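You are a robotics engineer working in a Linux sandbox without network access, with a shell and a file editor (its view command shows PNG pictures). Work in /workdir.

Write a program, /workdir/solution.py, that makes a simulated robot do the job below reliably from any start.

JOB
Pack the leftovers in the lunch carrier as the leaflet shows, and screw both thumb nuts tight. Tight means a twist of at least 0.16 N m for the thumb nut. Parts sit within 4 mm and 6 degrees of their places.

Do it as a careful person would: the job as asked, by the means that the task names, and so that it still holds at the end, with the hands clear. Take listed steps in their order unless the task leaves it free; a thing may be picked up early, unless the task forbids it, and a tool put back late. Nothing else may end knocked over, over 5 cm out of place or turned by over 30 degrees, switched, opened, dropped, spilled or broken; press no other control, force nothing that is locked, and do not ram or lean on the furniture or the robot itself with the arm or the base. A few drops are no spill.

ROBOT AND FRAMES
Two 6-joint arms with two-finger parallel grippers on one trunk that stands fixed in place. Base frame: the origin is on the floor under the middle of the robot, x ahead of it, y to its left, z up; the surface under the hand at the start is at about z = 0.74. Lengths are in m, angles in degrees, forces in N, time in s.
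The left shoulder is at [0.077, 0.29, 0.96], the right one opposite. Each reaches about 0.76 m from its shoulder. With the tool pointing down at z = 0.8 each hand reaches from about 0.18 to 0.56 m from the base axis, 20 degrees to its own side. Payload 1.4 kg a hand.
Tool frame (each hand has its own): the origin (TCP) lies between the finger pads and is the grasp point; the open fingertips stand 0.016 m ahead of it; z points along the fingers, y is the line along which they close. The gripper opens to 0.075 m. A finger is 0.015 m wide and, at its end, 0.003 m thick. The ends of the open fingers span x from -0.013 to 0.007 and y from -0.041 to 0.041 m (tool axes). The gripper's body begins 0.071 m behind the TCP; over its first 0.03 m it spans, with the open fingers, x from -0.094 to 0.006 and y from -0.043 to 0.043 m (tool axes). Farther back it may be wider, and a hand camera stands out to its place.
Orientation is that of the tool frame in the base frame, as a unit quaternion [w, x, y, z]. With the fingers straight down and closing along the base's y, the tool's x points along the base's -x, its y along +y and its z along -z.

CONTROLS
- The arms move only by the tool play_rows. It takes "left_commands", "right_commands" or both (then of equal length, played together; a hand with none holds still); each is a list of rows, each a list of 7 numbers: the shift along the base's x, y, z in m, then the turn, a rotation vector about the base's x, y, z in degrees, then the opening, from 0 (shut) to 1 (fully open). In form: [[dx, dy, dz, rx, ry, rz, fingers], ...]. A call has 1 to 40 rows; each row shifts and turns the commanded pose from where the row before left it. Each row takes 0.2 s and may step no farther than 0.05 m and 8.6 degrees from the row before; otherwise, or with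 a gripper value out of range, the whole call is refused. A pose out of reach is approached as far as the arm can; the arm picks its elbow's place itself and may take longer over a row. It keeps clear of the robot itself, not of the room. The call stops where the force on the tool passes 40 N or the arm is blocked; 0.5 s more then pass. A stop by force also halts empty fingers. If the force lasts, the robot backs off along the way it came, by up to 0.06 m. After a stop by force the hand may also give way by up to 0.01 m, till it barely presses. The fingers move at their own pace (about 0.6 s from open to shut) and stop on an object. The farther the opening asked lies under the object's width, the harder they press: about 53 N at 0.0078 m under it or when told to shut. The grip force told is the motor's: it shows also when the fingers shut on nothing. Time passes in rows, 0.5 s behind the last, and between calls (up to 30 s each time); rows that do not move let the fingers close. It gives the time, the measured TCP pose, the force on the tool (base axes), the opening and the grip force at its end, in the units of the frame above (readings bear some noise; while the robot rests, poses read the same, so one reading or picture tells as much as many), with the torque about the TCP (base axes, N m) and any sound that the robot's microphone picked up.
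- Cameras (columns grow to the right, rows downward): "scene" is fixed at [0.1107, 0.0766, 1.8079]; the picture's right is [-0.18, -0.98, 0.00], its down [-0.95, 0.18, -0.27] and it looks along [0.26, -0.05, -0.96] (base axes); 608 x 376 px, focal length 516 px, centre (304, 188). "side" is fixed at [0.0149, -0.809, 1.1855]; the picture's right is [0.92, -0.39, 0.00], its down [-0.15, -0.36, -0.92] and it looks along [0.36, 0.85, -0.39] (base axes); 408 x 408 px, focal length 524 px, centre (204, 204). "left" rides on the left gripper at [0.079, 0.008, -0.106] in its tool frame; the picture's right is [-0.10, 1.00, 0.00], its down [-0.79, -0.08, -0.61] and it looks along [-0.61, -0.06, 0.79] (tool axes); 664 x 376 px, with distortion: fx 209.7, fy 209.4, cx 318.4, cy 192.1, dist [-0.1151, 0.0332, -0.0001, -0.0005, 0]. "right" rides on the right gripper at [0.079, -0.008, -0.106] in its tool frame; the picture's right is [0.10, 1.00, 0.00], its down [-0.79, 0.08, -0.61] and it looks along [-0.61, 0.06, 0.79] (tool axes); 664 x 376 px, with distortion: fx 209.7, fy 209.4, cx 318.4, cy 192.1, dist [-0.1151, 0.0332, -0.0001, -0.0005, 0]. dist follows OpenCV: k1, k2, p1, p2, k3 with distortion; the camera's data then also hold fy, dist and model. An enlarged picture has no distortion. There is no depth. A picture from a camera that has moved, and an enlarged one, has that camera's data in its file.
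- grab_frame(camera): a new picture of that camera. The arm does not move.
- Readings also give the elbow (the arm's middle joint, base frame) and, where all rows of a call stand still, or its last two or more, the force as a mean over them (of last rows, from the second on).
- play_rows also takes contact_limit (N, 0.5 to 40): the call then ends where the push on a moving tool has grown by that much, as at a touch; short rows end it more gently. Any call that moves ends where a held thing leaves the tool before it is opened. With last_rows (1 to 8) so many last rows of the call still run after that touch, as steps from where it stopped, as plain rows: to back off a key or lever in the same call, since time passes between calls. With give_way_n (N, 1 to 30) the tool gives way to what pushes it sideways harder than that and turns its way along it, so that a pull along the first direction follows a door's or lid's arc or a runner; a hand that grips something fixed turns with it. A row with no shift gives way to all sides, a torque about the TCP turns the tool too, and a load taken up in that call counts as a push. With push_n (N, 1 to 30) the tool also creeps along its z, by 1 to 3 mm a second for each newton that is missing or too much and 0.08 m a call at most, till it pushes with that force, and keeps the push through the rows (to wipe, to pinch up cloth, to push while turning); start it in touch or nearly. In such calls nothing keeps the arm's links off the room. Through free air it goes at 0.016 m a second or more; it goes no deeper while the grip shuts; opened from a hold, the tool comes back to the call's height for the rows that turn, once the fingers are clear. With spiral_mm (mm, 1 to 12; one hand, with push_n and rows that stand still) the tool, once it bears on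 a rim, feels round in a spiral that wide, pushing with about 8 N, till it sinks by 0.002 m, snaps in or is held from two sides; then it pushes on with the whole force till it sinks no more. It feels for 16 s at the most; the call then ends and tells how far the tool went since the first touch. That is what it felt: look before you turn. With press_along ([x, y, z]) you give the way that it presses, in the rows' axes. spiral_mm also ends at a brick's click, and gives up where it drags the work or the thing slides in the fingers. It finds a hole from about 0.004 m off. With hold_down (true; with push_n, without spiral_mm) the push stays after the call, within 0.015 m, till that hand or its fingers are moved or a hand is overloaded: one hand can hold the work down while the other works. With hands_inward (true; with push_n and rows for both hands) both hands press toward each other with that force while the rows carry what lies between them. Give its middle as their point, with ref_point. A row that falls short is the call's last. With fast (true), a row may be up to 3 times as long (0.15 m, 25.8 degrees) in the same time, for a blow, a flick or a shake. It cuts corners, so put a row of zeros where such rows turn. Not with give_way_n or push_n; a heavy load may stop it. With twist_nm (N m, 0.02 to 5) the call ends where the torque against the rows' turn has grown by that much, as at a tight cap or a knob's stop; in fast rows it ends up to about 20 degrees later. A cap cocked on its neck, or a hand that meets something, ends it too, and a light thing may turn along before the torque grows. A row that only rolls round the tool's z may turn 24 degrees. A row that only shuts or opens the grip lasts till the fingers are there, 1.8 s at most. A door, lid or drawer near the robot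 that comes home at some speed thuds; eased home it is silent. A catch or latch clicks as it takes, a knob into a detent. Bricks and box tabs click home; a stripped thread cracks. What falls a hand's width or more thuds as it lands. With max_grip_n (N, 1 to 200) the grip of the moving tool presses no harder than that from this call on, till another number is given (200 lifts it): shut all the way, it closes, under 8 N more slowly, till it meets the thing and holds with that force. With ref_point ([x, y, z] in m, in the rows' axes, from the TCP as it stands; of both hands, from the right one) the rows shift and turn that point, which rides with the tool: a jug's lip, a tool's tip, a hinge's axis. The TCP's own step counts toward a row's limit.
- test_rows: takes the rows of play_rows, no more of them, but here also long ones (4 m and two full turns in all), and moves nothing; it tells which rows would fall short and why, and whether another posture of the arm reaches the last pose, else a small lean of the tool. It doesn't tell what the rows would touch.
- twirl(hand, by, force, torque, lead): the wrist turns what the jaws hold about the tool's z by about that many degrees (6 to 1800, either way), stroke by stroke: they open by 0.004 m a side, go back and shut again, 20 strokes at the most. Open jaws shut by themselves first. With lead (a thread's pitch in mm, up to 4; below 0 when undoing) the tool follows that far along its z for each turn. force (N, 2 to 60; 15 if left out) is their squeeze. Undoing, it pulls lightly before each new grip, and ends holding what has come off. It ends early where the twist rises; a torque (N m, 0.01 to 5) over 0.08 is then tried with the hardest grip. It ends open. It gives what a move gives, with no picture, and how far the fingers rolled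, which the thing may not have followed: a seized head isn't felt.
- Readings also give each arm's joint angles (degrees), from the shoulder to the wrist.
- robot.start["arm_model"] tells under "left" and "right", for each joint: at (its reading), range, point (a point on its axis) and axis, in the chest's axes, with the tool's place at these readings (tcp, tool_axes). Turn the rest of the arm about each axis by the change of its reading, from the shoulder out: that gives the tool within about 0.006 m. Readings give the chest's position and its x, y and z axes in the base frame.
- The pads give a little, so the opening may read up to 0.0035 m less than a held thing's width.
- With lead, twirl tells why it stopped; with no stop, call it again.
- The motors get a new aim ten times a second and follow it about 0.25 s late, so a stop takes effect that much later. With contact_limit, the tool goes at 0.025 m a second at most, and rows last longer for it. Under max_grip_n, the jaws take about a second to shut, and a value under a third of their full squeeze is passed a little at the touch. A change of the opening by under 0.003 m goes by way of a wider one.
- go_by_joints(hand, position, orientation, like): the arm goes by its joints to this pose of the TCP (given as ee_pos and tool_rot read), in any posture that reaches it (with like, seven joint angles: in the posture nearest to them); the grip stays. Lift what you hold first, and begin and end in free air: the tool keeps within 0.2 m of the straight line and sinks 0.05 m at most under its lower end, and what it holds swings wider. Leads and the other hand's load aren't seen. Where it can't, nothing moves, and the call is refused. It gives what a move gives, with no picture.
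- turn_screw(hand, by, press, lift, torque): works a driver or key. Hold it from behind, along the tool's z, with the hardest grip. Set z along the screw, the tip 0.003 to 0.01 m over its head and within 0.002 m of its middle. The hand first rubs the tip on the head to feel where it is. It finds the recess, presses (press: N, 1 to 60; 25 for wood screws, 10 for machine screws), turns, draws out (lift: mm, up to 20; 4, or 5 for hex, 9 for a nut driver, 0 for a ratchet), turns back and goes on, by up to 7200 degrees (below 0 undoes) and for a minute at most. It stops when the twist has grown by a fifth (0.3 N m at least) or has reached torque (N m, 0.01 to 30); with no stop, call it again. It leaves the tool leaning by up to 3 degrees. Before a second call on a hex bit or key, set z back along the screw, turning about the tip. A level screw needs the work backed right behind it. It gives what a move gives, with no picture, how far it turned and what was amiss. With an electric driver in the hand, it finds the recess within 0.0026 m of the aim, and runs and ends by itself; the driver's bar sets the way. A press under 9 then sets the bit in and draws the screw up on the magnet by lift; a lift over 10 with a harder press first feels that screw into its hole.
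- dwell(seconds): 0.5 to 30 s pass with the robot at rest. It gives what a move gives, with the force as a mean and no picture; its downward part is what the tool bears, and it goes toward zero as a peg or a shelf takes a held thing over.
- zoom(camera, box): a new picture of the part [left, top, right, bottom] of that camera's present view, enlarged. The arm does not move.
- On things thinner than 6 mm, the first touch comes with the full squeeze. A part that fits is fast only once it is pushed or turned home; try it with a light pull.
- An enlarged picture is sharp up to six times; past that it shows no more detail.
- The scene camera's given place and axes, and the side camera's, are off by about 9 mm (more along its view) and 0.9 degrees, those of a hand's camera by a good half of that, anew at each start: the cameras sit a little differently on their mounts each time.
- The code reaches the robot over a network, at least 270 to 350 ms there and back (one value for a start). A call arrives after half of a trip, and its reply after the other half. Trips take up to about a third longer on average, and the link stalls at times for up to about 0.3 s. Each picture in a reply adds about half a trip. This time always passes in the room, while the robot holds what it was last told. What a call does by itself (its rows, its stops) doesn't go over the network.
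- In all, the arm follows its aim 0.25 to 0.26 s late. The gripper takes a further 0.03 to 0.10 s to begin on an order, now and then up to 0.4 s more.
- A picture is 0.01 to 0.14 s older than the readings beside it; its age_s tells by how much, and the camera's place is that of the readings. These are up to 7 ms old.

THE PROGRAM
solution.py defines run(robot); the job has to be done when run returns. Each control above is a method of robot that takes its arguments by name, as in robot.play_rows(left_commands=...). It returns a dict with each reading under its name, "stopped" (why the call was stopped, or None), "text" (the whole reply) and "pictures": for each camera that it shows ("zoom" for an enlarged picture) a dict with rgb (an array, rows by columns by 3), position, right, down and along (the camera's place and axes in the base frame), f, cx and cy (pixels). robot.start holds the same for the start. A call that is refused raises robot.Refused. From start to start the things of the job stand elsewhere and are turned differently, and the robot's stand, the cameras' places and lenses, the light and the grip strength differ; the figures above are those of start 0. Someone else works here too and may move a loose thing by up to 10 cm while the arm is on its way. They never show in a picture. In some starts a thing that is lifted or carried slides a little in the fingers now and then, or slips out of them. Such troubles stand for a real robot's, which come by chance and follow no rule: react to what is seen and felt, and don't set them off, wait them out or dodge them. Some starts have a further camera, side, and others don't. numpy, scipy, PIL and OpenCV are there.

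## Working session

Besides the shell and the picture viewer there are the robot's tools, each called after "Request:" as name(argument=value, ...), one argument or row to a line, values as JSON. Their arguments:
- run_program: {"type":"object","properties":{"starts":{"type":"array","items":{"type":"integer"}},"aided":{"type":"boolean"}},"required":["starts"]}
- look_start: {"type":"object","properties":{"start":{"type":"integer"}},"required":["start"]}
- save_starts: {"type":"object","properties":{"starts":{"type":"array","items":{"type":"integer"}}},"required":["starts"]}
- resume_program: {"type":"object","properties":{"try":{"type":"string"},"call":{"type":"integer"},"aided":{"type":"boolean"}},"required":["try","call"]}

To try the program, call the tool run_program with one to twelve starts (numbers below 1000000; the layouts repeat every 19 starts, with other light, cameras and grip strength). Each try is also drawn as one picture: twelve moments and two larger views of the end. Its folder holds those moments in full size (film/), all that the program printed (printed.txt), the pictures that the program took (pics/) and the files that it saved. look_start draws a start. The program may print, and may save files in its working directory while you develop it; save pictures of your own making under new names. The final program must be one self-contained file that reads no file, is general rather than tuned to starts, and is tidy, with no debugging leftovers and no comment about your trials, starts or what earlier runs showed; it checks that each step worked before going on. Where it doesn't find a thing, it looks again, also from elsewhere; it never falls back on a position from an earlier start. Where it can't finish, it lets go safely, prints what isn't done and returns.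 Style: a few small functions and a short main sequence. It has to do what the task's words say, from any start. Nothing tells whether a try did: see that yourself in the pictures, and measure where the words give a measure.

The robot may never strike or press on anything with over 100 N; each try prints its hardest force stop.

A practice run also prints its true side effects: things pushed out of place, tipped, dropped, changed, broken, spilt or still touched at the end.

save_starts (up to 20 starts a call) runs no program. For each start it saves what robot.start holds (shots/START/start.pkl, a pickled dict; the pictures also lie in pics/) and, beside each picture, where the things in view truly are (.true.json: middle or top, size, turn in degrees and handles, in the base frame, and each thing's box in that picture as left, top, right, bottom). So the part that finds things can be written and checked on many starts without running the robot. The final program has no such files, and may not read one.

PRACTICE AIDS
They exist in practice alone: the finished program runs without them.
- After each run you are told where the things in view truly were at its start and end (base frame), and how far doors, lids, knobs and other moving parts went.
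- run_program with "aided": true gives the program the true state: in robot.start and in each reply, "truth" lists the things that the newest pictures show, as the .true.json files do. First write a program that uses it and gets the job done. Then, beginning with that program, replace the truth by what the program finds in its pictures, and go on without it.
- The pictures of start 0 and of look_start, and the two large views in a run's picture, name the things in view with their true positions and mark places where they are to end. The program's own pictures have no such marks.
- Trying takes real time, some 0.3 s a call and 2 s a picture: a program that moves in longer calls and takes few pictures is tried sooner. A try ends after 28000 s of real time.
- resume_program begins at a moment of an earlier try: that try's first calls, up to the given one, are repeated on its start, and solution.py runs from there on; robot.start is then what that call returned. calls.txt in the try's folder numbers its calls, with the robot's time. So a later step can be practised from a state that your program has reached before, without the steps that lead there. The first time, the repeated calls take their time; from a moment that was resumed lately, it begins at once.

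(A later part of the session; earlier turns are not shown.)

```bash
cd /workdir; sed -n 1,480p solution.py
```

```text
"""Packs a three-tier lunch carrier and screws its two thumb nuts tight.

The outlines of the parts are fitted to the camera pictures. Each part is taken to its seat under the eye of the
hand camera, and the nuts are turned stroke by stroke till they bear the twist."""
import copy
import itertools
from contextlib import suppress
from dataclasses import dataclass, replace

import cv2
import numpy as np
from numpy.linalg import inv, norm
from scipy.ndimage import maximum_filter
from scipy.signal import fftconvolve
from scipy.spatial.transform import Rotation

DEG = np.pi / 180
TABLE = 0.74
ROD_X, ROD_TOP, ABOVE_RODS, LID_PLUG = 0.06, 0.163, 0.178, 0.012


class Trouble(Exception):
    """A step did not work."""


# Poses are 4 x 4 matrices.

def pose(place=(0, 0, 0), turn=(0, 0, 0)):
    T = np.eye(4)
    T[:3, :3] = cv2.Rodrigues(np.array(turn, float))[0]
    T[:3, 3] = place
    return T


def turn_of(T):
    return Rotation.from_matrix(T[:3, :3]).as_rotvec()


def yaw_of(T):
    return np.arctan2(T[1, 0], T[0, 0])


def spin(yaw):
    return pose(turn=[0, 0, yaw])


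def raised(T, height):
    return pose([0, 0, height]) @ T


def apply(T, points):
    return np.asarray(points, float) @ T[:3, :3].T + T[:3, 3]


def adjoint(T):
    R = T[:3, :3]
    return np.block([[R, np.cross(T[:3, 3], R.T).T], [np.zeros((3, 3)), R]])


def box(xs, ys, zs):
    return np.array(list(itertools.product(xs, ys, zs)))


def grip_at(place, heading, lean):
    """The tool pose with the fingertips at this place, pointing down and leaning toward the heading (degrees)."""
    return pose(place, [0, 0, heading * DEG]) @ pose(turn=[0, np.pi - lean * DEG, 0]) @ pose([0.001, 0, -0.009])


def spread(shift, turn):
    """Standard deviations of a pose, from millimetres and degrees."""
    return np.r_[np.ones(3) * shift / 1000, np.ones(3) * turn * DEG]


# The parts are made of cylinders, with the foot at z = 0 and the ears along x.

class Cylinder:
    """A round or oval solid; rings are further edges on its top."""

    def __init__(self, radius, low, high, at=pose(), rings=(), foot=True):
        self.radius, self.low, self.high, self.at = np.ones(2) * radius, low, high, at
        circles = [(self.radius, high)] + [(self.radius, low)] * foot + [(np.ones(2) * r, high) for r in rings]
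        self.circles = [self.circle(r, z) for r, z in circles]

    @staticmethod
    def circle(r, z):
        a = np.linspace(0, 2 * np.pi, int(14 + 1300 * r[0]), endpoint=False)
        return np.c_[r[0] * np.cos(a), r[1] * np.sin(a), z + 0 * a]

    def moved(self, T):
        other = copy.copy(self)
        other.at = T @ self.at
        return other

    def outline(self, eye):
        """Points of the edges as seen from the eye, and beside each a second one along its edge."""
        points = list(self.circles)
        along = [np.roll(c, 1, 0) - np.roll(c, -1, 0) for c in points]
        x, y = apply(inv(self.at), eye)[:2] / self.radius
        if np.hypot(x, y) > 1.02 and self.high - self.low > 0.009:
            for a in np.arctan2(y, x) + np.arccos(1 / np.hypot(x, y)) * np.array([-1, 1]):
                z = np.arange(self.low + 0.002, self.high - 0.001, 0.003)
                points.append(np.c_[np.tile(self.radius * [np.cos(a), np.sin(a)], (len(z), 1)), z])
                along.append(np.tile([0, 0, 0.003], (len(z), 1)))
        points = np.vstack(points)
        return apply(self.at, np.stack([points, points + 0.02 * np.vstack(along)], 1))

    def hides(self, points, eye, grow):
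        """Which of the points it hides from the eye, when grown by this much."""
        p = apply(inv(self.at), points)
        d = apply(inv(self.at), eye) - p + 1e-9
        q, v = p[:, :2] / (self.radius + grow), d[:, :2] / (self.radius + grow)
        a, b = (v * v).sum(1), (q * v).sum(1)
        root = np.sqrt(np.maximum(b * b - a * ((q * q).sum(1) - 1), 0))
        t = np.sort([(self.low - grow - p[:, 2]) / d[:, 2], (self.high + grow - p[:, 2]) / d[:, 2]], axis=0)
        return np.maximum((-b - root) / a, t[0]).clip(0) < np.minimum((-b + root) / a, t[1]).clip(None, 1)

    def distance(self, points):
        p = apply(inv(self.at), points)
        side = (norm(p[:, :2] / self.radius, axis=1) - 1) * self.radius.min()
        end = np.maximum(p[:, 2] - self.high, self.low - p[:, 2])
        return np.where(end > 0, np.hypot(side.clip(0), end), side)


def pair(*size, x=ROD_X, **more):
    return [Cylinder(*size, pose([side * x, 0, 0]), **more) for side in (-1, 1)]


@dataclass(eq=False)
class Kind:
    name: str
    solids: list        # seen from above, a part is known by the top rim of the first one
    grips: list         # tool poses in the part's frame, the most wanted first
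    opening: float      # of the fingers on their way to the part
    width: float        # of the fingers when they hold it
    mass: float
    hues: tuple = None
    round: bool = False
    ears: float = 0     # height of their underside
    match: float = 0.45  # the least that counts as a sighting


def tier(name, hues):
    solids = [Cylinder(0.048, 0.0007, 0.044, rings=[0.0458])] + pair(0.0087, 0.029, 0.035, rings=[0.0046])
    grips = [grip_at([0, y, 0.036], 0, lean) for lean in (20, 30, 10, 40) for y in (-0.047, 0.047)]
    return Kind(name, solids, grips, 0.022, 0.004, 0.3, hues, ears=0.029)


RED, YELLOW, GREEN = tier('red tier', (-35, 22)), tier('yellow tier', (26, 75)), tier('green tier', (85, 175))
FRAME = Kind('frame', [Cylinder((0.073, 0.056), 0, 0.0075)] + pair(0.0029, 0.008, 0.162, foot=False),
             [grip_at([-ROD_X, 0, 0.112], heading, lean) for lean in (20, 30) for heading in (80, -80, 60, -60)],
             0.045, 0.0056, 0.87, match=0.35)
LID = Kind('lid', [Cylinder(0.048, 0.012, 0.014, rings=[0.041]), Cylinder(0.044, 0, 0.012),
                   Cylinder(0.0085, 0.012, 0.0139, foot=False)],
           [grip_at([0, 0, 0.012], 0, lean) for lean in (10, 20, 30, 0, 40)], 0.04, 0.0164, 0.06, round=True)
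HANDLE = Cylinder(0.0074, -0.02, 0.02, pose([0, 0, 0.0363], [0, np.pi / 2, 0]))
COVER = Kind('cover', [Cylinder(0.048, 0, 0.0045), HANDLE]
             + pair(0.0087, 0, 0.0055, rings=[0.0045]) + pair(0.0024, 0.0045, 0.034, x=0.023, foot=False),
             [grip_at([0, 0, 0.029], 0, lean) for lean in (10, 20, 30, 0, 40)], 0.04, 0.014, 0.1)
NUT = Kind('nut', [Cylinder(0.0127, 0.005, 0.016, rings=[0.0032])],
           [grip_at([0, 0, 0.0115 + lean / 25000], 0, lean) for lean in (0, 10, 20, 30, 40)],
           0.038, 0.024, 0.03, (20, 65), round=True, match=0.6)
NUT_BOSS = Cylinder(0.007, -0.005, 0, pose(turn=[np.pi, 0, 0]), rings=[0.0032])
NUT_MIDDLE = np.array([0, 0, 0.0105])

# Corners of a finger in the tool frame, y counted outward from its pad, and its convex pieces.
FINGER = np.array([[0.0066, 0, 0.0145], [0.0066, 0.0025, 0.0145], [0.0066, 0.0073, -0.0122],
                   [0.0066, 0.0214, -0.0458], [-0.0057, 0, 0.0145], [-0.0353, 0.001, -0.02],
                   [-0.095, 0, -0.055], [0.0066, 0, -0.06], [0.0066, 0.027, -0.06], [-0.0057, 0.0025, 0.0145]])
FINGER_PIECES = [0, 1, 2, 4, 5, 7], [2, 3], [2, 3, 5, 6, 7, 8]


def fingers(width):
    return [(FINGER + [0, width / 2, 0]) * [1, side, 1] for side in (-1, 1)]


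def finger_outline(width):
    t = np.linspace(0.05, 0.95, 12)[:, None, None] + np.array([[0], [0.01]])
    return np.vstack([f[a] + t * (f[b] - f[a]) for f in fingers(width) for a, b in ((1, 2), (2, 3), (0, 4), (4, 5))])


# Seeing: one Kalman filter holds the poses of the parts and the errors of the arms and cameras.

def edge_field(image, blur):
    """Edges as complex numbers: the size is the contrast, the angle twice that of the gradient."""
    smooth = cv2.GaussianBlur(image, (0, 0), blur)
    g = (cv2.Sobel(smooth, -1, 1, 0) + 1j * cv2.Sobel(smooth, -1, 0, 1)) * (max(blur, 1) / 8)
    field = (g * g).sum(2)
    return (field / np.sqrt(np.abs(field) + 1e-9)).astype(np.complex64)


def soften(contrast):
    return contrast / (np.abs(contrast) + 0.04)


def sample(image, pixels):
    return cv2.remap(image, pixels.astype(np.float32), None, cv2.INTER_LINEAR)


class Picture:
    def __init__(self, data, camera):
        self.rgb, self.camera = data['rgb'], camera
        self.size = np.array(self.rgb.shape[1::-1])
        self.focal = np.array([data['f'], data.get('fy', data['f'])])
        self.centre = np.array([data['cx'], data['cy']]) - 0.5
        self.lens = data.get('dist', (0, 0))
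        self.log = np.log(self.rgb.astype(np.float32) + 25)
        self.clear = np.pad(np.ones(self.size[::-1] - 6, np.uint8), 3)
        edges = edge_field(self.log, 0.8)
        self.fields = {0: np.dstack([edges.real, edges.imag])}

    def project(self, points, view=None):
        p = apply(inv(self.camera.pose() if view is None else view), points)
        u = p[..., :2] / np.maximum(p[..., 2:], 1e-3)
        r = np.minimum((u * u).sum(-1, keepdims=True), 4)
        return u * (1 + self.lens[0] * r + self.lens[1] * r * r) * self.focal + self.centre

    def shows(self, pixels):
        x, y = np.moveaxis(np.clip(pixels, 0, self.size - 1).astype(int), -1, 0)
        return self.clear[y, x] > 0

    def contrast(self, pixels, normals, blur=0):
        """Strength of the edges across the normals (one for each row of pixels); with a blur, their share nearby."""
        if blur not in self.fields:
            softened = self.fields[0] / (norm(self.fields[0], axis=2)[..., None] + 0.04)
            self.fields[blur] = cv2.GaussianBlur(softened, (0, 0), blur)
        field, twice = sample(self.fields[blur], pixels), (normals @ [1, 1j])[:, None] ** 2
        return field[..., 0] * twice.real + field[..., 1] * twice.imag

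    def nearest_edges(self, pixels, normals, reach):
        """For each pixel the offset of the likeliest edge along its normal, and a weight."""
        steps = np.linspace(-2.5, 2.5, int(np.clip(10 * reach, 15, 61)) | 1) * reach
        e = self.contrast(pixels[:, None] + steps[:, None] * normals[:, None], normals).clip(0)
        before, here, after = e[:, :-2], e[:, 1:-1], e[:, 2:]
        bend = np.minimum(before - 2 * here + after, -1e-9)
        offsets = steps[1:-1] + (steps[1] - steps[0]) * np.clip((before - after) / bend / 2, -1, 1)
        weights = ((here >= before) & (here > after)) * soften(here) * np.exp(-0.5 * (offsets / reach) ** 2)
        return (offsets * weights ** 3).sum(1) / ((weights ** 3).sum(1) + 1e-12), weights.max(1)


class Node:
    """A pose on a parent's, with six errors in the filter."""

    def __init__(self, world, parent, local, doubt, kind=None):
        self.world, self.kind, self.solids = world, kind, kind.solids if kind else []
        self.slot = slice(len(world.x), len(world.x) + 6)
        world.x, world.P = np.pad(world.x, (0, 6)), np.pad(world.P, (0, 6))
        self.attach(parent, local, doubt)

    def __str__(self):
        return self.kind.name

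    def attach(self, parent, local, doubt):
        self.parent, self.local = parent, local
        self.forget(0, doubt)

    def forget(self, keep, doubt):
        """Keeps only a share of what is known about the errors, and adds new doubt."""
        self.world.x[self.slot] *= keep
        self.world.P[self.slot] *= keep
        self.world.P[:, self.slot] *= keep
        self.world.P[self.slot, self.slot] += np.diag(doubt ** 2)

    def offset(self):
        x = self.world.x[self.slot]
        return self.local @ pose(x[:3], x[3:])

    def pose(self):
        return self.parent.pose() @ self.offset() if self.parent else self.offset()

    def twists(self):
        return adjoint(self.pose())

    def jacobian(self):
        J = self.parent.jacobian() if self.parent else np.zeros((6, len(self.world.x)))
        J[:, self.slot] = self.twists()
        return J


class World:
    def __init__(self):
        self.x, self.P, self.bodies = np.zeros(0), np.zeros((0, 0)), []

    def visible(self, body, picture, among=None):
        """The part of the body's outline that the picture shows, in the body's frame."""
        T, eye = body.pose(), picture.camera.pose()[:3, 3]
        edges = np.vstack([solid.outline(apply(inv(T), eye)) for solid in body.solids])
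        edges = edges[picture.shows(picture.project(apply(T, edges[:, 0])))]
        for other in [body] + [b for b in (self.bodies if among is None else among) if b is not body]:
            grow, sink = (-0.0002, 0) if other is body else (0.0005, 0.004)
            back = inv(raised(other.pose(), -sink))
            for solid in other.solids:
                edges = edges[~solid.hides(apply(back @ T, edges[:, 0]), apply(back, eye), grow)]
        return edges

    def linearise(self, picture, outlines):
        """Pixels and normals of the outlines, how the errors move the pixels, and the pixels per metre."""
        view, sway, parts = picture.camera.pose(), picture.camera.jacobian(), []
        for body, edges in outlines.items():
            points = apply(body.pose(), edges)
            pixels, ahead = np.moveaxis(picture.project(points, view), 1, 0)
            normals = (ahead - pixels)[:, ::-1] * [1, -1] / (norm(ahead - pixels, axis=1)[:, None] + 1e-12)
            slope = (picture.project(points[:, :1] + 1e-5 * np.eye(3), view) - pixels[:, None]).swapaxes(1, 2) / 1e-5
            J = np.dstack([slope, np.cross(points[:, :1], slope)]) @ (body.jacobian() - sway)
            parts.append((pixels, normals, J, norm(slope[:, 0], axis=1)))
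        return [np.concatenate(column) for column in zip(*parts)]

    def guesses(self, picture, outlines, within, finest):
        """A few states that bring the outlines near edges, bred from random ones on ever sharper pictures."""
        pixels, normals, J, scale = self.linearise(picture, outlines)
        few = slice(None, None, len(pixels) // 150 + 1)
        pixels, normals, J = pixels[few], normals[few], J[few]
        variances, axes = np.linalg.eigh(self.P)
        root = axes * np.sqrt(variances.clip(1e-12))
        sway = (J @ root).reshape(-1, len(root))
        squares, ways = (a[..., :-7:-1] for a in np.linalg.eigh(sway.T @ sway / len(pixels)))
        ways = root @ ways * np.minimum(within * np.median(scale) / np.sqrt(np.abs(squares) + 1e-12), 1)
        moves = J @ ways
        sizes = np.sqrt((moves ** 2).sum(1).mean(0)) + 1e-9
        random = np.random.default_rng(0)
        z = random.normal(0, 1.4, (1500, 6))
        for blur in np.geomspace(max(sizes[0] / 2, 1.5 * finest), 1.5 * finest, 6):
            score = picture.contrast(pixels[:, None] + (moves @ z.T).swapaxes(1, 2), normals, np.ceil(blur)).mean(0)
            best = z[np.argsort(0.004 * (z * z).sum(1) * np.abs(score).max() - score)[:60]]
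            z = best.repeat(12, 0) + random.normal(0, 1, (720, 6)) * np.minimum(0.8 * blur / sizes, 0.7)
        kept = [np.zeros(6)]
        for guess in best:
            if min(norm((guess - other) * sizes) for other in kept) > 2.5 * finest:
                kept.append(guess)
        return [self.x + ways @ guess for guess in kept[:4]]

    def refine(self, picture, outlines, prior, finest):
        """Draws the outlines onto the nearest edges; gives the match, the state and its covariance."""
        for reach in np.array([3, 3, 2.5, 2, 2, 1.5, 1.5, 1, 1, 1]) * finest:
            pixels, normals, J, _ = self.linearise(picture, outlines)
            J = (J * normals[..., None]).sum(1)
            offsets, weights = picture.nearest_edges(pixels, normals, reach)
            pull = J.T * (weights / reach) ** 2 / 4
            P = np.linalg.solve(np.eye(len(prior)) + self.P @ pull @ J, self.P)
            self.x = prior + P @ pull @ (offsets + J @ (self.x - prior))
        near = pixels[:, None] + finest * np.array([[-0.5], [0], [0.5]]) * normals[:, None]
        match = soften(picture.contrast(near, normals).max(1)).mean()
        surprise = (self.x - prior) @ np.linalg.solve(self.P + 1e-12 * np.eye(len(P)), self.x - prior)
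        return match - 0.002 * surprise, self.x, (P + P.T) / 2

    def fit(self, picture, outlines, least=0.3, within=0.02):
        """Fits the outlines to the picture, keeps the result if it matches well, and gives the match (0 to 1)."""
        if sum(map(len, outlines.values())) < 15:
            return 0
        prior, results = self.x, []
        finest = max(0.0003 * np.median(self.linearise(picture, outlines)[3]), 0.8)
        for self.x in self.guesses(picture, outlines, within, finest):
            results.append(self.refine(picture, outlines, prior, finest))
        match, x, P = max(results, key=lambda result: result[0])
        self.x, self.P = (x, P) if match >= least else (prior, self.P)
        return match

    def observe(self, picture, bodies, among=None, **options):
        return self.fit(picture, {body: self.visible(body, picture, among) for body in bodies}, **options)


class Camera(Node):
    def __init__(self, world, robot, name, tool=None):
        data = robot.start['pictures'][name]
        view = pose(data['position'])
        view[:3, :3] = Rotation.from_matrix(np.c_[data['right'], data['down'], data['along']]).as_matrix()
        if tool:
            super().__init__(world, tool, inv(tool.pose()) @ view, spread(4, 0.4))
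        else:
            super().__init__(world, None, view, spread([6, 6, 10], 0.6))
        self.robot, self.name, self.whole = robot, name, Picture(data, self)

    def shoot(self, points=None):
        """A new picture, enlarged to what it has to show."""
        if points is None:
            return Picture(self.robot.grab_frame(camera=self.name)['pictures'][self.name], self)
        size = self.whole.size
        pixels = np.clip(self.whole.project(points).reshape(-1, 2), 0, size)
        half = size * np.clip((np.ptp(pixels, axis=0) / size).max() + 0.05, 0.25, 0.998) / 2
        middle = np.clip((pixels.min(0) + pixels.max(0)) / 2, half + 0.1, size - half - 0.1)
        box = np.r_[middle - half, middle + half].tolist()
        return Picture(self.robot.zoom(camera=self.name, box=box)['pictures']['zoom'], self)


# Moving: the arms are soft and sticky, so each move is read back and corrected.

JOINTS = [0, 1, 3, 4, 5, 6]
FRICTION = np.array([0.46, 0.92, 0.68, 0.62, 0.55, 0.72]) * DEG
QUIVER = FRICTION * [1, 1, -1, 1, 0.8, 0.65]
STIFFNESS = np.array([80, 80, 80, 12, 12, 11])
CLEAR = 0.97
FLEX = spread(1.5, 0.4)


class Linkage(Node):
    """The chain from the shoulder to the tool; its errors are the zeros of the joints."""

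    def __init__(self, world, start, hand):
        model, chest = start['arm_model'][hand], pose(start['chest position'])
        chest[:3, :3] = np.transpose(start['chest axes'])
        shoulder = pose(model['point'][0])
        self.zero, self.limits = (np.array(model[key])[JOINTS] * DEG for key in ('at', 'range'))
        self.pivots = apply(inv(shoulder), model['point'])[JOINTS]
        axes = np.array(model['axis'])[JOINTS]
        self.axes = axes / norm(axes, axis=1)[:, None]
        self.tool = inv(shoulder) @ pose(model['tcp'], turn_of(np.transpose(model['tool_axes'])))
        self.mount, self.q = chest @ shoulder, self.zero
        super().__init__(world, Node(world, None, self.mount, spread(4, 0.8)), None, np.repeat([1.3, 2.3], 3) * DEG)

    def forward(self, q):
        """The tool's pose from the shoulder, and the twists of the joints."""
        T, axes, pivots = np.eye(4), [], []
        for pivot, axis, angle in zip(self.pivots, self.axes, q - self.zero):
            axes.append(T[:3, :3] @ axis)
            pivots.append(apply(T, pivot))
            link = pose(turn=axis * angle)
            link[:3, 3] = pivot - link[:3, :3] @ pivot
            T = T @ link
        return T @ self.tool, np.c_[np.cross(pivots, axes), axes].T

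    def inverse(self, goal, q=None):
        """Joint angles for a pose from the shoulder, or None if the arm is too short."""
        if q is None:
            _, bearing, _, heading, _, _ = polar(goal)
            q = np.r_[bearing * self.axes[0, 2], self.zero[1:5], -heading * self.axes[0, 2]]
        for _ in range(30):
            T, J = self.forward(q)
            J[:3] += np.cross(J[3:].T, T[:3, 3]).T
            error = np.r_[goal[:3, 3] - T[:3, 3], turn_of(goal @ inv(T))]
            if np.abs(error).max() < 2e-5:
                return q
            step = np.linalg.solve(J.T @ J + 1e-6 * np.eye(6), J.T @ error)
            q = q + step * min(1, 0.4 / np.abs(step).max())
        return None

    def offset(self):
        return self.forward(self.q + self.world.x[self.slot])[0]

    def twists(self):
        return adjoint(self.parent.pose()) @ self.forward(self.q + self.world.x[self.slot])[1]


def polar(T):
    """A tool pose as radius, bearing, height, heading from the bearing, side lean and lean."""
    bearing = np.arctan2(T[1, 3], T[0, 3])
    angles = Rotation.from_matrix((spin(-bearing) @ T @ pose(turn=[0, np.pi, 0]))[:3, :3]).as_euler('ZXY')
    return np.r_[np.hypot(T[0, 3], T[1, 3]), bearing, T[2, 3], angles]


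def from_polar(v):
    hand = pose([v[0], 0, v[2]], Rotation.from_euler('ZXY', v[3:]).as_rotvec())
    return spin(v[1]) @ hand @ pose(turn=[0, np.pi, 0])


class Arm:
    def __init__(self, world, robot, hand):
        self.world, self.robot, self.hand = world, robot, hand
        self.side = 1 if hand == 'left' else -1
        self.links = Linkage(world, robot.start, hand)
        self.tool = Node(world, self.links, np.eye(4), FLEX)
        self.read(robot.start)
        self.camera = Camera(world, robot, hand, self.tool)
        self.command, self.bias, self.opening = self.links.q, np.zeros(6), 0.075
        self.load, self.idle_twists, self.finger_views = None, [], 0

    def read(self, reply):
        w, x, y, z = reply[self.hand + '_tool_rot']
        T = pose(reply[self.hand + '_ee_pos'], Rotation.from_quat([x, y, z, w]).as_rotvec())
        angles = np.array(reply[self.hand + '_joint angles'])[JOINTS] * DEG
        q = self.links.inverse(inv(self.links.mount) @ T, angles)
        q = angles if q is None else (q + angles) / 2
        keep = np.exp(-0.01 - norm(q - self.links.q) ** 2)
        self.tool.forget(keep, FLEX * np.sqrt(1 - keep ** 2))
        self.links.q, self.width, self.twist = q, reply[self.hand + '_width'], reply[self.hand + '_ft_torque'][2]

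    def solve(self, goal):
        """The readings at which the tool is truly at the goal, or None."""
        q = self.links.inverse(inv(self.links.parent.pose()) @ goal @ inv(self.tool.offset()))
        return None if q is None else q - self.world.x[self.links.slot]

    def reach(self, goal):
```

```bash
cd /workdir; sed -n 480,900p solution.py
```

```text
    def reach(self, goal):
        q = self.solve(goal)
        if q is None or np.abs(q - np.clip(q, *self.links.limits.T)).max() > 1 * DEG:
            raise Trouble(f'the {self.hand} arm does not reach')
        return q

    def learn(self, error):
        """Keeps track of how far the joints stay off their command."""
        self.bias = np.clip(self.bias + error, -2.5 * DEG, 2.5 * DEG)

    def margin(self, goal, bend=20 * DEG):
        """How far the joints stay from their limits, and the elbow from its least bend, at the goal."""
        q = self.solve(goal)
        if q is None:
            return -np.pi
        return min((q - self.links.limits[:, 0]).min(), (self.links.limits[:, 1] - q).min(), q[2] - bend)

    def nearest(self, goal):
        """The goal, drawn toward the shoulder as far as the arm needs to reach it."""
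        inward = (self.links.mount - goal)[:3, 3] * [1, 1, 0]
        options = (pose(inward * share) @ goal for share in np.arange(0, 0.4, 0.02))
        return next((T for T in options if self.margin(T) > 3 * DEG), goal)

    def play(self, path, **options):
        """Commands a path of joint angles; tells whether it was played to its end."""
        poses = [self.links.mount @ self.links.forward(q)[0] for q in [self.command, *path]]
        rows = []
        for a, b in zip(poses, poses[1:]):
            shift, turn = b[:3, 3] - a[:3, 3], turn_of(b @ inv(a)) / DEG
            count = int(max(norm(shift) / 0.049, norm(turn) / 8.5)) + 1
            rows += [np.r_[shift / count, turn / count, self.opening / 0.075].tolist()] * count
        self.command = path[-1]
        for first in range(0, len(rows), 40):
            reply = self.robot.play_rows(**{self.hand + '_commands': rows[first:first + 40]}, **options)
            self.read(reply)
            if why := reply['stopped'] or 'out of reach' in reply['text'] and 'out of reach':
                self.command = self.links.q
                if 'torque grew' in why or not reply['stopped'] and np.abs(path[-1] - self.command).max() < 8 * DEG:
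                    return False
                raise Trouble(f'the {self.hand} arm was stopped: {why}')
        return True

    def droop(self, q):
        """How far the joints give under the load."""
        if not self.load:
            return np.zeros(6)
        T, J = self.links.forward(q)
        weight = [0, 0, -9.81 * self.load.kind.mass]
        return J.T @ np.r_[weight, np.cross(apply(T @ self.load.offset(), [0, 0, 0.012]), weight)] / STIFFNESS

    def route(self, a, b, shares):
        """Poses on an arc round the shoulder, bent inward as far as hand and load need to pass the leaflet."""
        points = np.vstack([HAND, *fingers(self.opening)])
        if self.load:
            points = np.vstack([points, apply(inv(self.tool.pose()), extent(self.load))])
        for bend in np.linspace(0, 0.4, 9) * a[0] * abs(b[1] - a[1]):
            poses = [from_polar(a + share * (b - a) - np.eye(6)[0] * bend * np.sin(np.pi * share)) for share in shares]
            rooms = [self.world.room(apply(self.links.mount @ T, points)) for T in poses]
            if min(rooms) > min(rooms[0], rooms[-1], 0.03) - 0.005:
                break
        return poses

    def move(self, goal, speed=0.18, quiver=False, borne=True):
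        """Moves to the goal. A quiver, which dies away at the end, keeps the joints from sticking short of it."""
        target = self.reach(goal)
        A, B = (self.links.forward(q)[0] for q in (self.command, target + self.bias - self.droop(target) * borne))
        a, b = polar(A), polar(B)
        if self.load:
            speed = min(speed, 0.04 / self.load.kind.mass)
        count = int(max(norm(B[:3, 3] - A[:3, 3]) / speed * 5, norm((b - a)[[1, 3, 4, 5]]) / DEG / 6)) + 2
        path = [self.command]
        for T in self.route(a, b, (1 - np.cos(np.pi * np.arange(count + 1) / count)) / 2)[1:]:
            q = self.links.inverse(T, path[-1])
            path.append(path[-1] if q is None else q)
        path = np.array(path[1:] + path[-1:] * 10 * quiver)
        if quiver:
            left = np.arange(len(path))[::-1, None]
            path += (-1) ** left * np.interp(left, [0, 1, 10], [0, 0.6, 2.2]) * QUIVER
        self.play(np.clip(path, *(self.links.limits + [0.3 * DEG, -0.3 * DEG]).T))
        return target - self.links.q

    def settle(self, goal, within=0.0015, speed=0.08):
        """Comes to rest at the goal in free air."""
        for _ in range(4):
            self.learn(0.7 * self.move(goal, speed, quiver=True))
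            error = inv(goal) @ self.tool.pose()
            if norm(error[:3, 3]) + 0.05 * norm(turn_of(error)) < within:
                break

    def swing(self, goals, opening, rest=0, **options):
        """Sets the fingers, follows the goals with each joint led by its friction, and rests for some rows."""
        path = np.array([self.reach(goal) for goal in goals])
        steps = np.diff(path, axis=0)
        path = list(path[1:] + self.bias + FRICTION * np.tanh(50 * steps / np.abs(steps).max()))
        self.opening = opening
        return self.play([self.command] * 2 + path + path[-1:] * rest, **options)

    def grip(self, opening, force=200):
        self.opening = opening
        self.play([self.command] * 2, max_grip_n=force)

    def holds(self, body):
        return self.opening == 0 and abs(self.width - body.kind.width) < 0.0028

    def travel(self, goal, height=CLEAR):
        """Up, across at this height or more, and to a stop over the goal."""
        here = self.tool.pose()
        if here[2, 3] < height - 0.01:
            self.move(self.nearest(raised(here, height - here[2, 3])))
        self.move(self.nearest(raised(goal, max(height - goal[2, 3], 0))))

    def park(self):
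        rest = grip_at([0.15, self.side * 0.53, CLEAR], self.side * 60, 10)
        if norm((rest - self.tool.pose())[:3, 3]) > 0.06:
            self.travel(rest)

    def shoot(self, bodies=None):
        """A picture of the hand camera, with the gripper blanked out."""
        picture = self.camera.shoot(bodies and np.vstack([extent(body) for body in bodies]))
        palm = box((-0.09, 0.014), (-0.07, 0.07), (-0.052, -0.07))
        for corners in [finger[piece] for finger in fingers(self.width) for piece in FINGER_PIECES] + [palm]:
            hull = cv2.convexHull(picture.project(apply(self.tool.pose(), corners)).astype(np.int32))
            cv2.fillPoly(picture.clear, [hull], 0)
            cv2.polylines(picture.clear, [hull], True, 0, int(picture.focal[0] / 50) + 2)
        return picture

    def find_fingers(self):
        """Learns from the outline of the fingers how the camera sits on the hand."""
        edges = finger_outline(self.width)
        picture = self.camera.shoot(apply(self.tool.pose(), edges))
        for _ in range(3):
            self.camera.forget(1, spread([5, 5, 9], [0.1, 0.1, 0.6]))
            match = self.world.fit(picture, {self.tool: edges})
        self.finger_views += match > 0.6


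def extent(body):
    return apply(body.pose(), np.vstack([apply(s.at, c) for s in body.solids for c in s.circles]))


# Finding: rims are sought in the picture as it would look from straight above.

GRID = np.stack(np.meshgrid(np.arange(0.18, 0.72, 0.001), np.arange(-0.53, 0.6, 0.001), indexing='ij'), -1)
UNSEEN = pose([0, 0, -10])
ON_TABLE, PROPPED = spread([30, 30, 0.2], [0.1, 0.1, 5]), spread([30, 30, 10], 5)
TILTS = [np.zeros(3)] + [0.45 * np.array([np.cos(a), np.sin(a), 0]) for a in np.arange(6) * np.pi / 3]


def rim_places(picture, solid):
    """The likeliest poses on the table for a body with this top rim."""
    pixels = picture.project(np.dstack([GRID, np.full(GRID.shape[:2], TABLE + solid.high)]))
    field = soften(edge_field(sample(picture.log, pixels), 1.2)) * picture.shows(pixels)
    yaws = np.arange(0, np.pi, 12 * DEG if np.ptp(solid.radius) else np.pi)
    scores, half = [], int(solid.radius[0] * 1000) + 5
    for yaw in yaws:
        z = (np.arange(-half, half + 1)[:, None] + 1j * np.arange(-half, half + 1)) / 1000 / np.exp(1j * yaw) + 1e-9
        u, v = z.real / solid.radius[0], z.imag / solid.radius[1]
        ring = np.exp(-0.5 * ((np.hypot(u, v) - 1) * solid.radius[1] / 0.0008) ** 2)
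        normal = np.angle(u / solid.radius[0] + 1j * v / solid.radius[1]) + yaw
        scores.append(-fftconvolve(field, ring * np.exp(2j * normal) / ring.sum(), 'same').real)
    best = np.max(scores, axis=0)
    peaks = np.argwhere((best == maximum_filter(best, 25)) & (best > 0.2))
    peaks = sorted(map(tuple, peaks), key=lambda peak: -best[peak])[:8]
    return [pose([*GRID[peak], TABLE], [0, 0, yaws[np.argmax([s[peak] for s in scores])]]) for peak in peaks]


def colour_fits(picture, kind, T):
    if not kind.hues:
        return True
    ring = apply(T, Cylinder.circle([0.009] * 2, 0.012) if kind.round else Cylinder.circle([0.046] * 2, 0.038))
    far_side = ring[(ring - ring.mean(0))[:, :2] @ (T - picture.camera.pose())[:2, 3] >= 0]
    colour = np.median(sample(picture.rgb, picture.project(far_side)[None]), axis=1, keepdims=True)
    hue, saturation, _ = cv2.cvtColor(np.float32(colour / 255), cv2.COLOR_RGB2HSV)[0, 0]
    low, high = kind.hues
    return (hue - low) % 360 < high - low and saturation > 0.2


def best_yaw(sketch, body, picture):
    def match(yaw):
        body.local = start @ spin(yaw)
        edges = sketch.visible(body, picture)
        edges = edges[norm(edges[:, 0, :2], axis=1) > 0.05]
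        if len(edges) < 10:
            return 0
        pixels, normals, _, _ = sketch.linearise(picture, {body: edges})
        return picture.contrast(pixels[:, None], normals, 1).sum() / (len(edges) + 30)

    start = body.local
    coarse = max(np.arange(0, 180, 3) * DEG, key=match)
    return start @ spin(max(coarse + np.arange(-1, 2) * DEG, key=match))


def sketch_of(picture):
    """An empty world to try out poses in, and the picture as taken in it."""
    sketch, view = World(), copy.copy(picture)
    view.camera = Node(sketch, None, picture.camera.pose(), spread(0, 0))
    return sketch, view


def examine(picture, kind, T, tilt=None):
    """Match and pose of a body that seems to stand at T; with a tilt, of one that is propped up by another."""
    sketch, view = sketch_of(picture)
    body = Node(sketch, None, T, spread([3, 3, 0.2], [0.1, 0.1, 4]), kind)
    if tilt is not None:
        top = apply(T, [0, 0, kind.solids[0].high])
        ray = view.camera.pose()[:3, 3] - top
        sight = pose(top, np.cross([0, 0, 1], ray / norm(ray)))
        prop = Node(sketch, None, sight @ pose([0, 0, 0.03], tilt), spread([2, 2, 15], [9, 9, 0]))
        body.attach(prop, inv(sight) @ T, spread(0, 0))
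    if not kind.round:
        body.solids = kind.solids[:1]
        if sketch.observe(view, [body], least=0) < kind.match - 0.1:
            return 0, T
        body.attach(None, body.pose(), spread([1, 1, 0.2], [0.1, 0.1, 2]) if tilt is None else spread(1, 2))
        body.solids = kind.solids
        body.local = best_yaw(sketch, body, view)
    return sketch.observe(view, [body], least=0) - 0.03 * (tilt is not None), body.pose()


def nut_poses(picture, place):
    """Evidence and pose for each way in which a nut seems to lie here: upright, aslant, on its rim or on its head."""
    for tilt, height, step in (0, 0.0105, 360), (45, 0.0124, 30), (90, 0.0122, 30), (180, 0.0055, 360):
        for yaw in range(0, 360, step):
            sketch, view = sketch_of(picture)
            middle = Node(sketch, None, raised(place, height) @ spin(yaw * DEG), spread([7, 7, 1.5], [1, 1, 10]))
            nut = Node(sketch, middle, pose(turn=[0, tilt * DEG, 0]) @ pose(-NUT_MIDDLE), spread(0, 0), NUT)
            nut.solids = NUT.solids + [NUT_BOSS]
            sketch.observe(view, [nut], least=0)
            middle.forget(1, spread(1, [1, 1, 3]))
            if (match := sketch.observe(view, [nut], least=0)) > 0.45:
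                yield (match - 0.35) * len(sketch.visible(nut, view)), nut.pose()


def sightings(picture, kind, taken, fallen):
    """Match, pose and picture for each free place where the picture may show a body of this kind."""
    for guess in rim_places(picture, kind.solids[0]):
        rim = picture.project(apply(guess, kind.solids[0].circles[0]))
        if picture.shows(rim).mean() > 0.8 and not overlaps(kind, guess, taken):
            fits = [examine(picture, kind, guess, tilt) for tilt in [None] + TILTS * fallen]
            match, T = max(fits, key=lambda fit: fit[0])
            if match > (min(kind.match, 0.52) if fallen else kind.match) and colour_fits(picture, kind, T):
                outline = np.vstack([apply(T @ s.at, c) for s in kind.solids for c in s.circles])
                yield match * picture.shows(picture.project(outline)).mean() ** 2, T, picture


def find_leaflet(picture, frame):
    """The middle of the foot of the leaflet, which leans back somewhere behind the frame."""
    corners = np.array([[0, -0.21, 0], [0, 0.21, 0], [0.068, 0.21, 0.296], [0.068, -0.21, 0.296]])
    sides = np.roll(corners, -1, 0) - corners
    edges = (corners + np.linspace(0.02, 0.98, 30)[:, None, None] * sides).reshape(-1, 3)
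    places = frame[:3, 3] + box(np.arange(0.05, 0.2, 0.003), np.arange(-0.15, 0.15, 0.003), [0])
    outline = places.mean(0) + edges
    along = picture.project(outline + np.tile(sides, (30, 1)) / 100) - picture.project(outline)
    normals = along[:, ::-1] * [1, -1] / norm(along, axis=1)[:, None]
    return places[picture.contrast(picture.project(edges[:, None] + places), normals, 1.5).sum(0).argmax()]


def clearance(points, bodies):
    """The least distance from the points to the bodies."""
    return min([s.distance(apply(inv(body.pose()), points)).min() for body in bodies for s in body.solids] + [1])


def gap(kind, T, bodies):
    """The room between the bodies and the footprint of a body of this kind at T."""
    points = np.vstack([apply(T @ s.at, s.circles[0][::2] * [size, size, 1]) for s in kind.solids for size in (1, 0.5)])
    return min(clearance(points * [1, 1, 0] + [0, 0, TABLE + z], bodies) for z in (0.004, 0.013, 0.032))


def overlaps(kind, T, bodies):
    return clearance([T[:3, 3] + [0, 0, 0.005]], bodies) < kind.solids[0].radius.min() - 0.01


def hidden(point, eye, bodies):
    """Whether any of the bodies stands between the eye and the point."""
    return any(solid.moved(body.pose()).hides([point], eye, 0)[0] for body in bodies for solid in body.solids)


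def laden(body):
    """The kind of the body, with the solids of all that it carries."""
    carried = [solid.moved(b.offset()) for b in body.world.bodies if b.parent is body for solid in b.solids]
    return replace(body.kind, solids=body.solids + carried)


def locate(world, pictures, bodies):
    """Seeks the bodies on the table and gives those that were not found."""
    for body in bodies:
        body.attach(None, UNSEEN, ON_TABLE)
    taken, seen, found = [body for body in world.bodies if body not in bodies], {}, {}
    for body in sorted(bodies, key=lambda b: b not in world.fallen):
        if body.kind not in seen:
            seen[body.kind] = [s for p in pictures for s in sightings(p, laden(body), taken, body in world.fallen)]
        for _, T, picture in sorted(seen[body.kind], key=lambda s: -s[0]):
            top, eye = apply(T, [0, 0, body.solids[0].high]), picture.camera.pose()[:3, 3]
            if not overlaps(body.kind, T, taken) and not hidden(top, eye, taken):
                body.attach(None, T, ON_TABLE if abs(T[2, 3] - TABLE) < 0.002 and T[2, 2] > 0.999 else PROPPED)
                taken.append(body)
                found[body] = picture
                break
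    outlines = {body: world.visible(body, picture, taken) for body, picture in found.items()}
    for picture in pictures:
        world.fit(picture, {b: outlines[b] for b in found if found[b] is picture}, least=0, within=0.001)
    for body in found:
        body.forget(1, spread([1, 1, 0], [0, 0, 3]))
    return [body for body in bodies if body not in found]


# Planning: which arm takes a body, by which grip, and where on the table there is room.

HAND = np.vstack([box(np.linspace(-0.094, 0.006, 11), np.linspace(-0.043, 0.043, 10), [-0.062, -0.1]),
                  box(np.linspace(0.02, 0.1, 9), [-0.015, 0, 0.015], [-0.1]),
                  box(np.linspace(-0.1, 0.012, 7), np.linspace(-0.06, 0.06, 7), [-0.15, -0.2]),
                  *(np.linspace([-0.025, y, -0.008], [-0.095, y, -0.055], 9) for y in (-0.01, 0.01))])
WRIST_MOTOR = box([-0.06, -0.087], [-0.02, 0, 0.02], [-0.14, -0.166])
SIGHT = np.linspace([0.02, 0, -0.02], [0.079, 0, -0.106], 12)
HOVER = 0.05
STEP = 3.75
LEANS = -32, -15, 0, 20, 45


def ease(arm, body, place, grip):
    """Above 0 where the arm has this grip on the body at this place with room to spare; about 1 at the best."""
    tool = place @ grip
    margin = arm.margin(tool, 32 * DEG)
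    lift = max(HOVER, TABLE + ABOVE_RODS - place[2, 3]) if place[2, 3] > TABLE + 0.005 else HOVER
    if margin < 0 or (margin := min(margin, arm.margin(raised(tool, lift)))) < 0:
        return -1
    if arm.margin(arm.nearest(raised(tool, CLEAR - tool[2, 3]))) < 3 * DEG:
        return -1
    edges = [(f[:, None] + f).reshape(-1, 3) / 2 for f in fingers(body.kind.opening)]
    motor = apply(pose([-0.044, 0, 0], [0, 0, arm.solve(tool)[5]]), WRIST_MOTOR)
    points = apply(tool, np.vstack([HAND, motor, SIGHT, *edges]))
    obstacles = [b for b in arm.world.bodies if b is not body and
                 (norm((b.pose() - place)[:2, 3]) > 0.02 or (b.kind, body.kind) == (FRAME, LID))]
    x, y, z = apply(tool, HAND).T
    to_chest = np.maximum(x - 0.15, np.abs(y) - 0.25).min()
    room = min(clearance(points, obstacles), arm.world.room(points), z.min() - TABLE, to_chest)
    score = min(margin / (12 * DEG), (room - 0.002) / 0.016, 1) + 0.1 * min(margin / (40 * DEG), 1)
    return score * arm.world.random.uniform(1 - arm.world.waver, 1)


def best_turn(arm, body, place, grip):
    """The ease and the angle of the best among the turns that leave the body as it is."""
    turns = np.arange(0, 360, 15 if body.kind.round else 180) * DEG
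    return max((ease(arm, body, place @ spin(turn), grip), turn) for turn in turns)


def ways_to_take(arms, body):
    ways = []
    for arm, (rank, grip) in itertools.product(arms, enumerate(body.kind.grips)):
        taking, turn = best_turn(arm, body, body.pose(), grip)
        if taking > 0.15:
            ways.append((taking, rank, arm, grip, turn))
    return ways


def choose(ways, body, end, slack):
    """The best arm, grip and turn about the end pose for taking the body there, or None.

    A plan has to be easy, or at most this slack less so than the easiest of the ways to take the body."""
    plans, least = [], min(0.55, max((way[0] for way in ways), default=0) - slack)
    for taking, rank, arm, grip, turn in ways:
        giving, end_turn = best_turn(arm, body, end, grip)
        if min(taking, giving) > max(least, 0.1):
            quality = min(taking, giving) + 0.1 * (taking + giving) - 0.03 * rank
            plans.append((quality, (arm, spin(turn) @ grip, spin(end_turn - turn))))
    return max(plans, key=lambda plan: plan[0], default=(0, None))[1]


def choose_stroke(arms, nut):
    """The best arm to turn the nut, and its grips along a quarter turn clockwise."""
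    plans = []
    for arm, lean in itertools.product(arms, (30, 38)):
        grips = [grip_at([0, 0, 0.013], heading, lean) for heading in np.arange(450, -1, -STEP)]
        eases = [ease(arm, nut, nut.pose(), grip) for grip in grips[::4]]
        plans += [(min(eases[i:i + 7]) - lean / 80, arm, grips[4 * i:4 * i + 25]) for i in range(24)]
    quality, arm, grips = max(plans, key=lambda plan: plan[0])
    if quality < -0.3:
        raise Trouble('no hand has room to turn the nut')
    return arm, grips


def choose_tipping(arms, nut, place):
    """The arm, grip and end pose that leave a fallen nut at the place, as near to upright as a change of lean can."""
    T, plans = nut.pose(), []
    start, end = ([*point[:2], TABLE + 0.0135] for point in (apply(T, NUT_MIDDLE), place[:3, 3]))
    headings = np.arctan2(T[1, 2], T[0, 2]) / DEG + np.arange(0, 360, 30 if T[2, 2] < -0.9 else 180)
    for arm, heading, lean in itertools.product(arms, headings, LEANS):
        grip = inv(T) @ grip_at(start, heading, lean)
        if (taking := ease(arm, nut, T, grip)) > 0.15:
            goals = [grip_at(end, *way) @ inv(grip) for way in itertools.product(range(0, 360, 30), LEANS)]
            eases = [(min(taking, ease(arm, nut, goal, grip)), goal) for goal in goals if goal[2, 2] > T[2, 2] + 0.2]
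            plans += [(goal[2, 2] + 0.2 * least, arm, grip, goal) for least, goal in eases if least > 0.15]
    if not plans:
        raise Trouble('no hand has room to stand the nut up')
    return max(plans, key=lambda plan: plan[0])[1:]


def comfort(arms, place):
    """How well both arms work across the rods of a frame at this place."""
    return min(max(arm.margin(place @ grip_at([0, 0, 0.19], heading, 30)) for heading in (-90, 90)) for arm in arms)


def berth(body):
    """The free room that the fingers need round a body on the table."""
    return 0.035 if body.kind is NUT else 0.015


# The job.

# The leaflet's order, and the height of each part's seat over the foot of the frame.
STACK = [(RED, 0.0095), (LID, 0.0415), (YELLOW, 0.055), (LID, 0.087), (GREEN, 0.1005), (COVER, 0.1443)]
THREAD_START, PITCH, SNUG, TIGHT = 0.155, 0.001, 0.0018, 0.16
# Where a hand camera looks round from: y, heading and lean.
VIEWS = (0.24, -10, 10), (0.1, -80, 20), (0.38, 30, 10), (0.05, -30, 0)
# How far a body may have moved since it was last seen, likely and at the worst, and the least match that counts.
RESTING = spread([0.5, 0.5, 0], [0, 0, 0.3]), spread([6, 6, 0], [0, 0, 4]), 0.4
LYING = spread([3, 3, 0.2], [0.1, 0.1, 3]), spread([8, 8, 1], [1, 1, 8]), 0.5
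HELD = spread(1, 1), spread(5, 6), 0.38
RELEASED = spread(2, 2), spread(6, 6), 0.45
ON_ROD = spread([0.1, 0.1, 0.7], 0.1), spread([0.3, 0.3, 3], 1), 0.52
```

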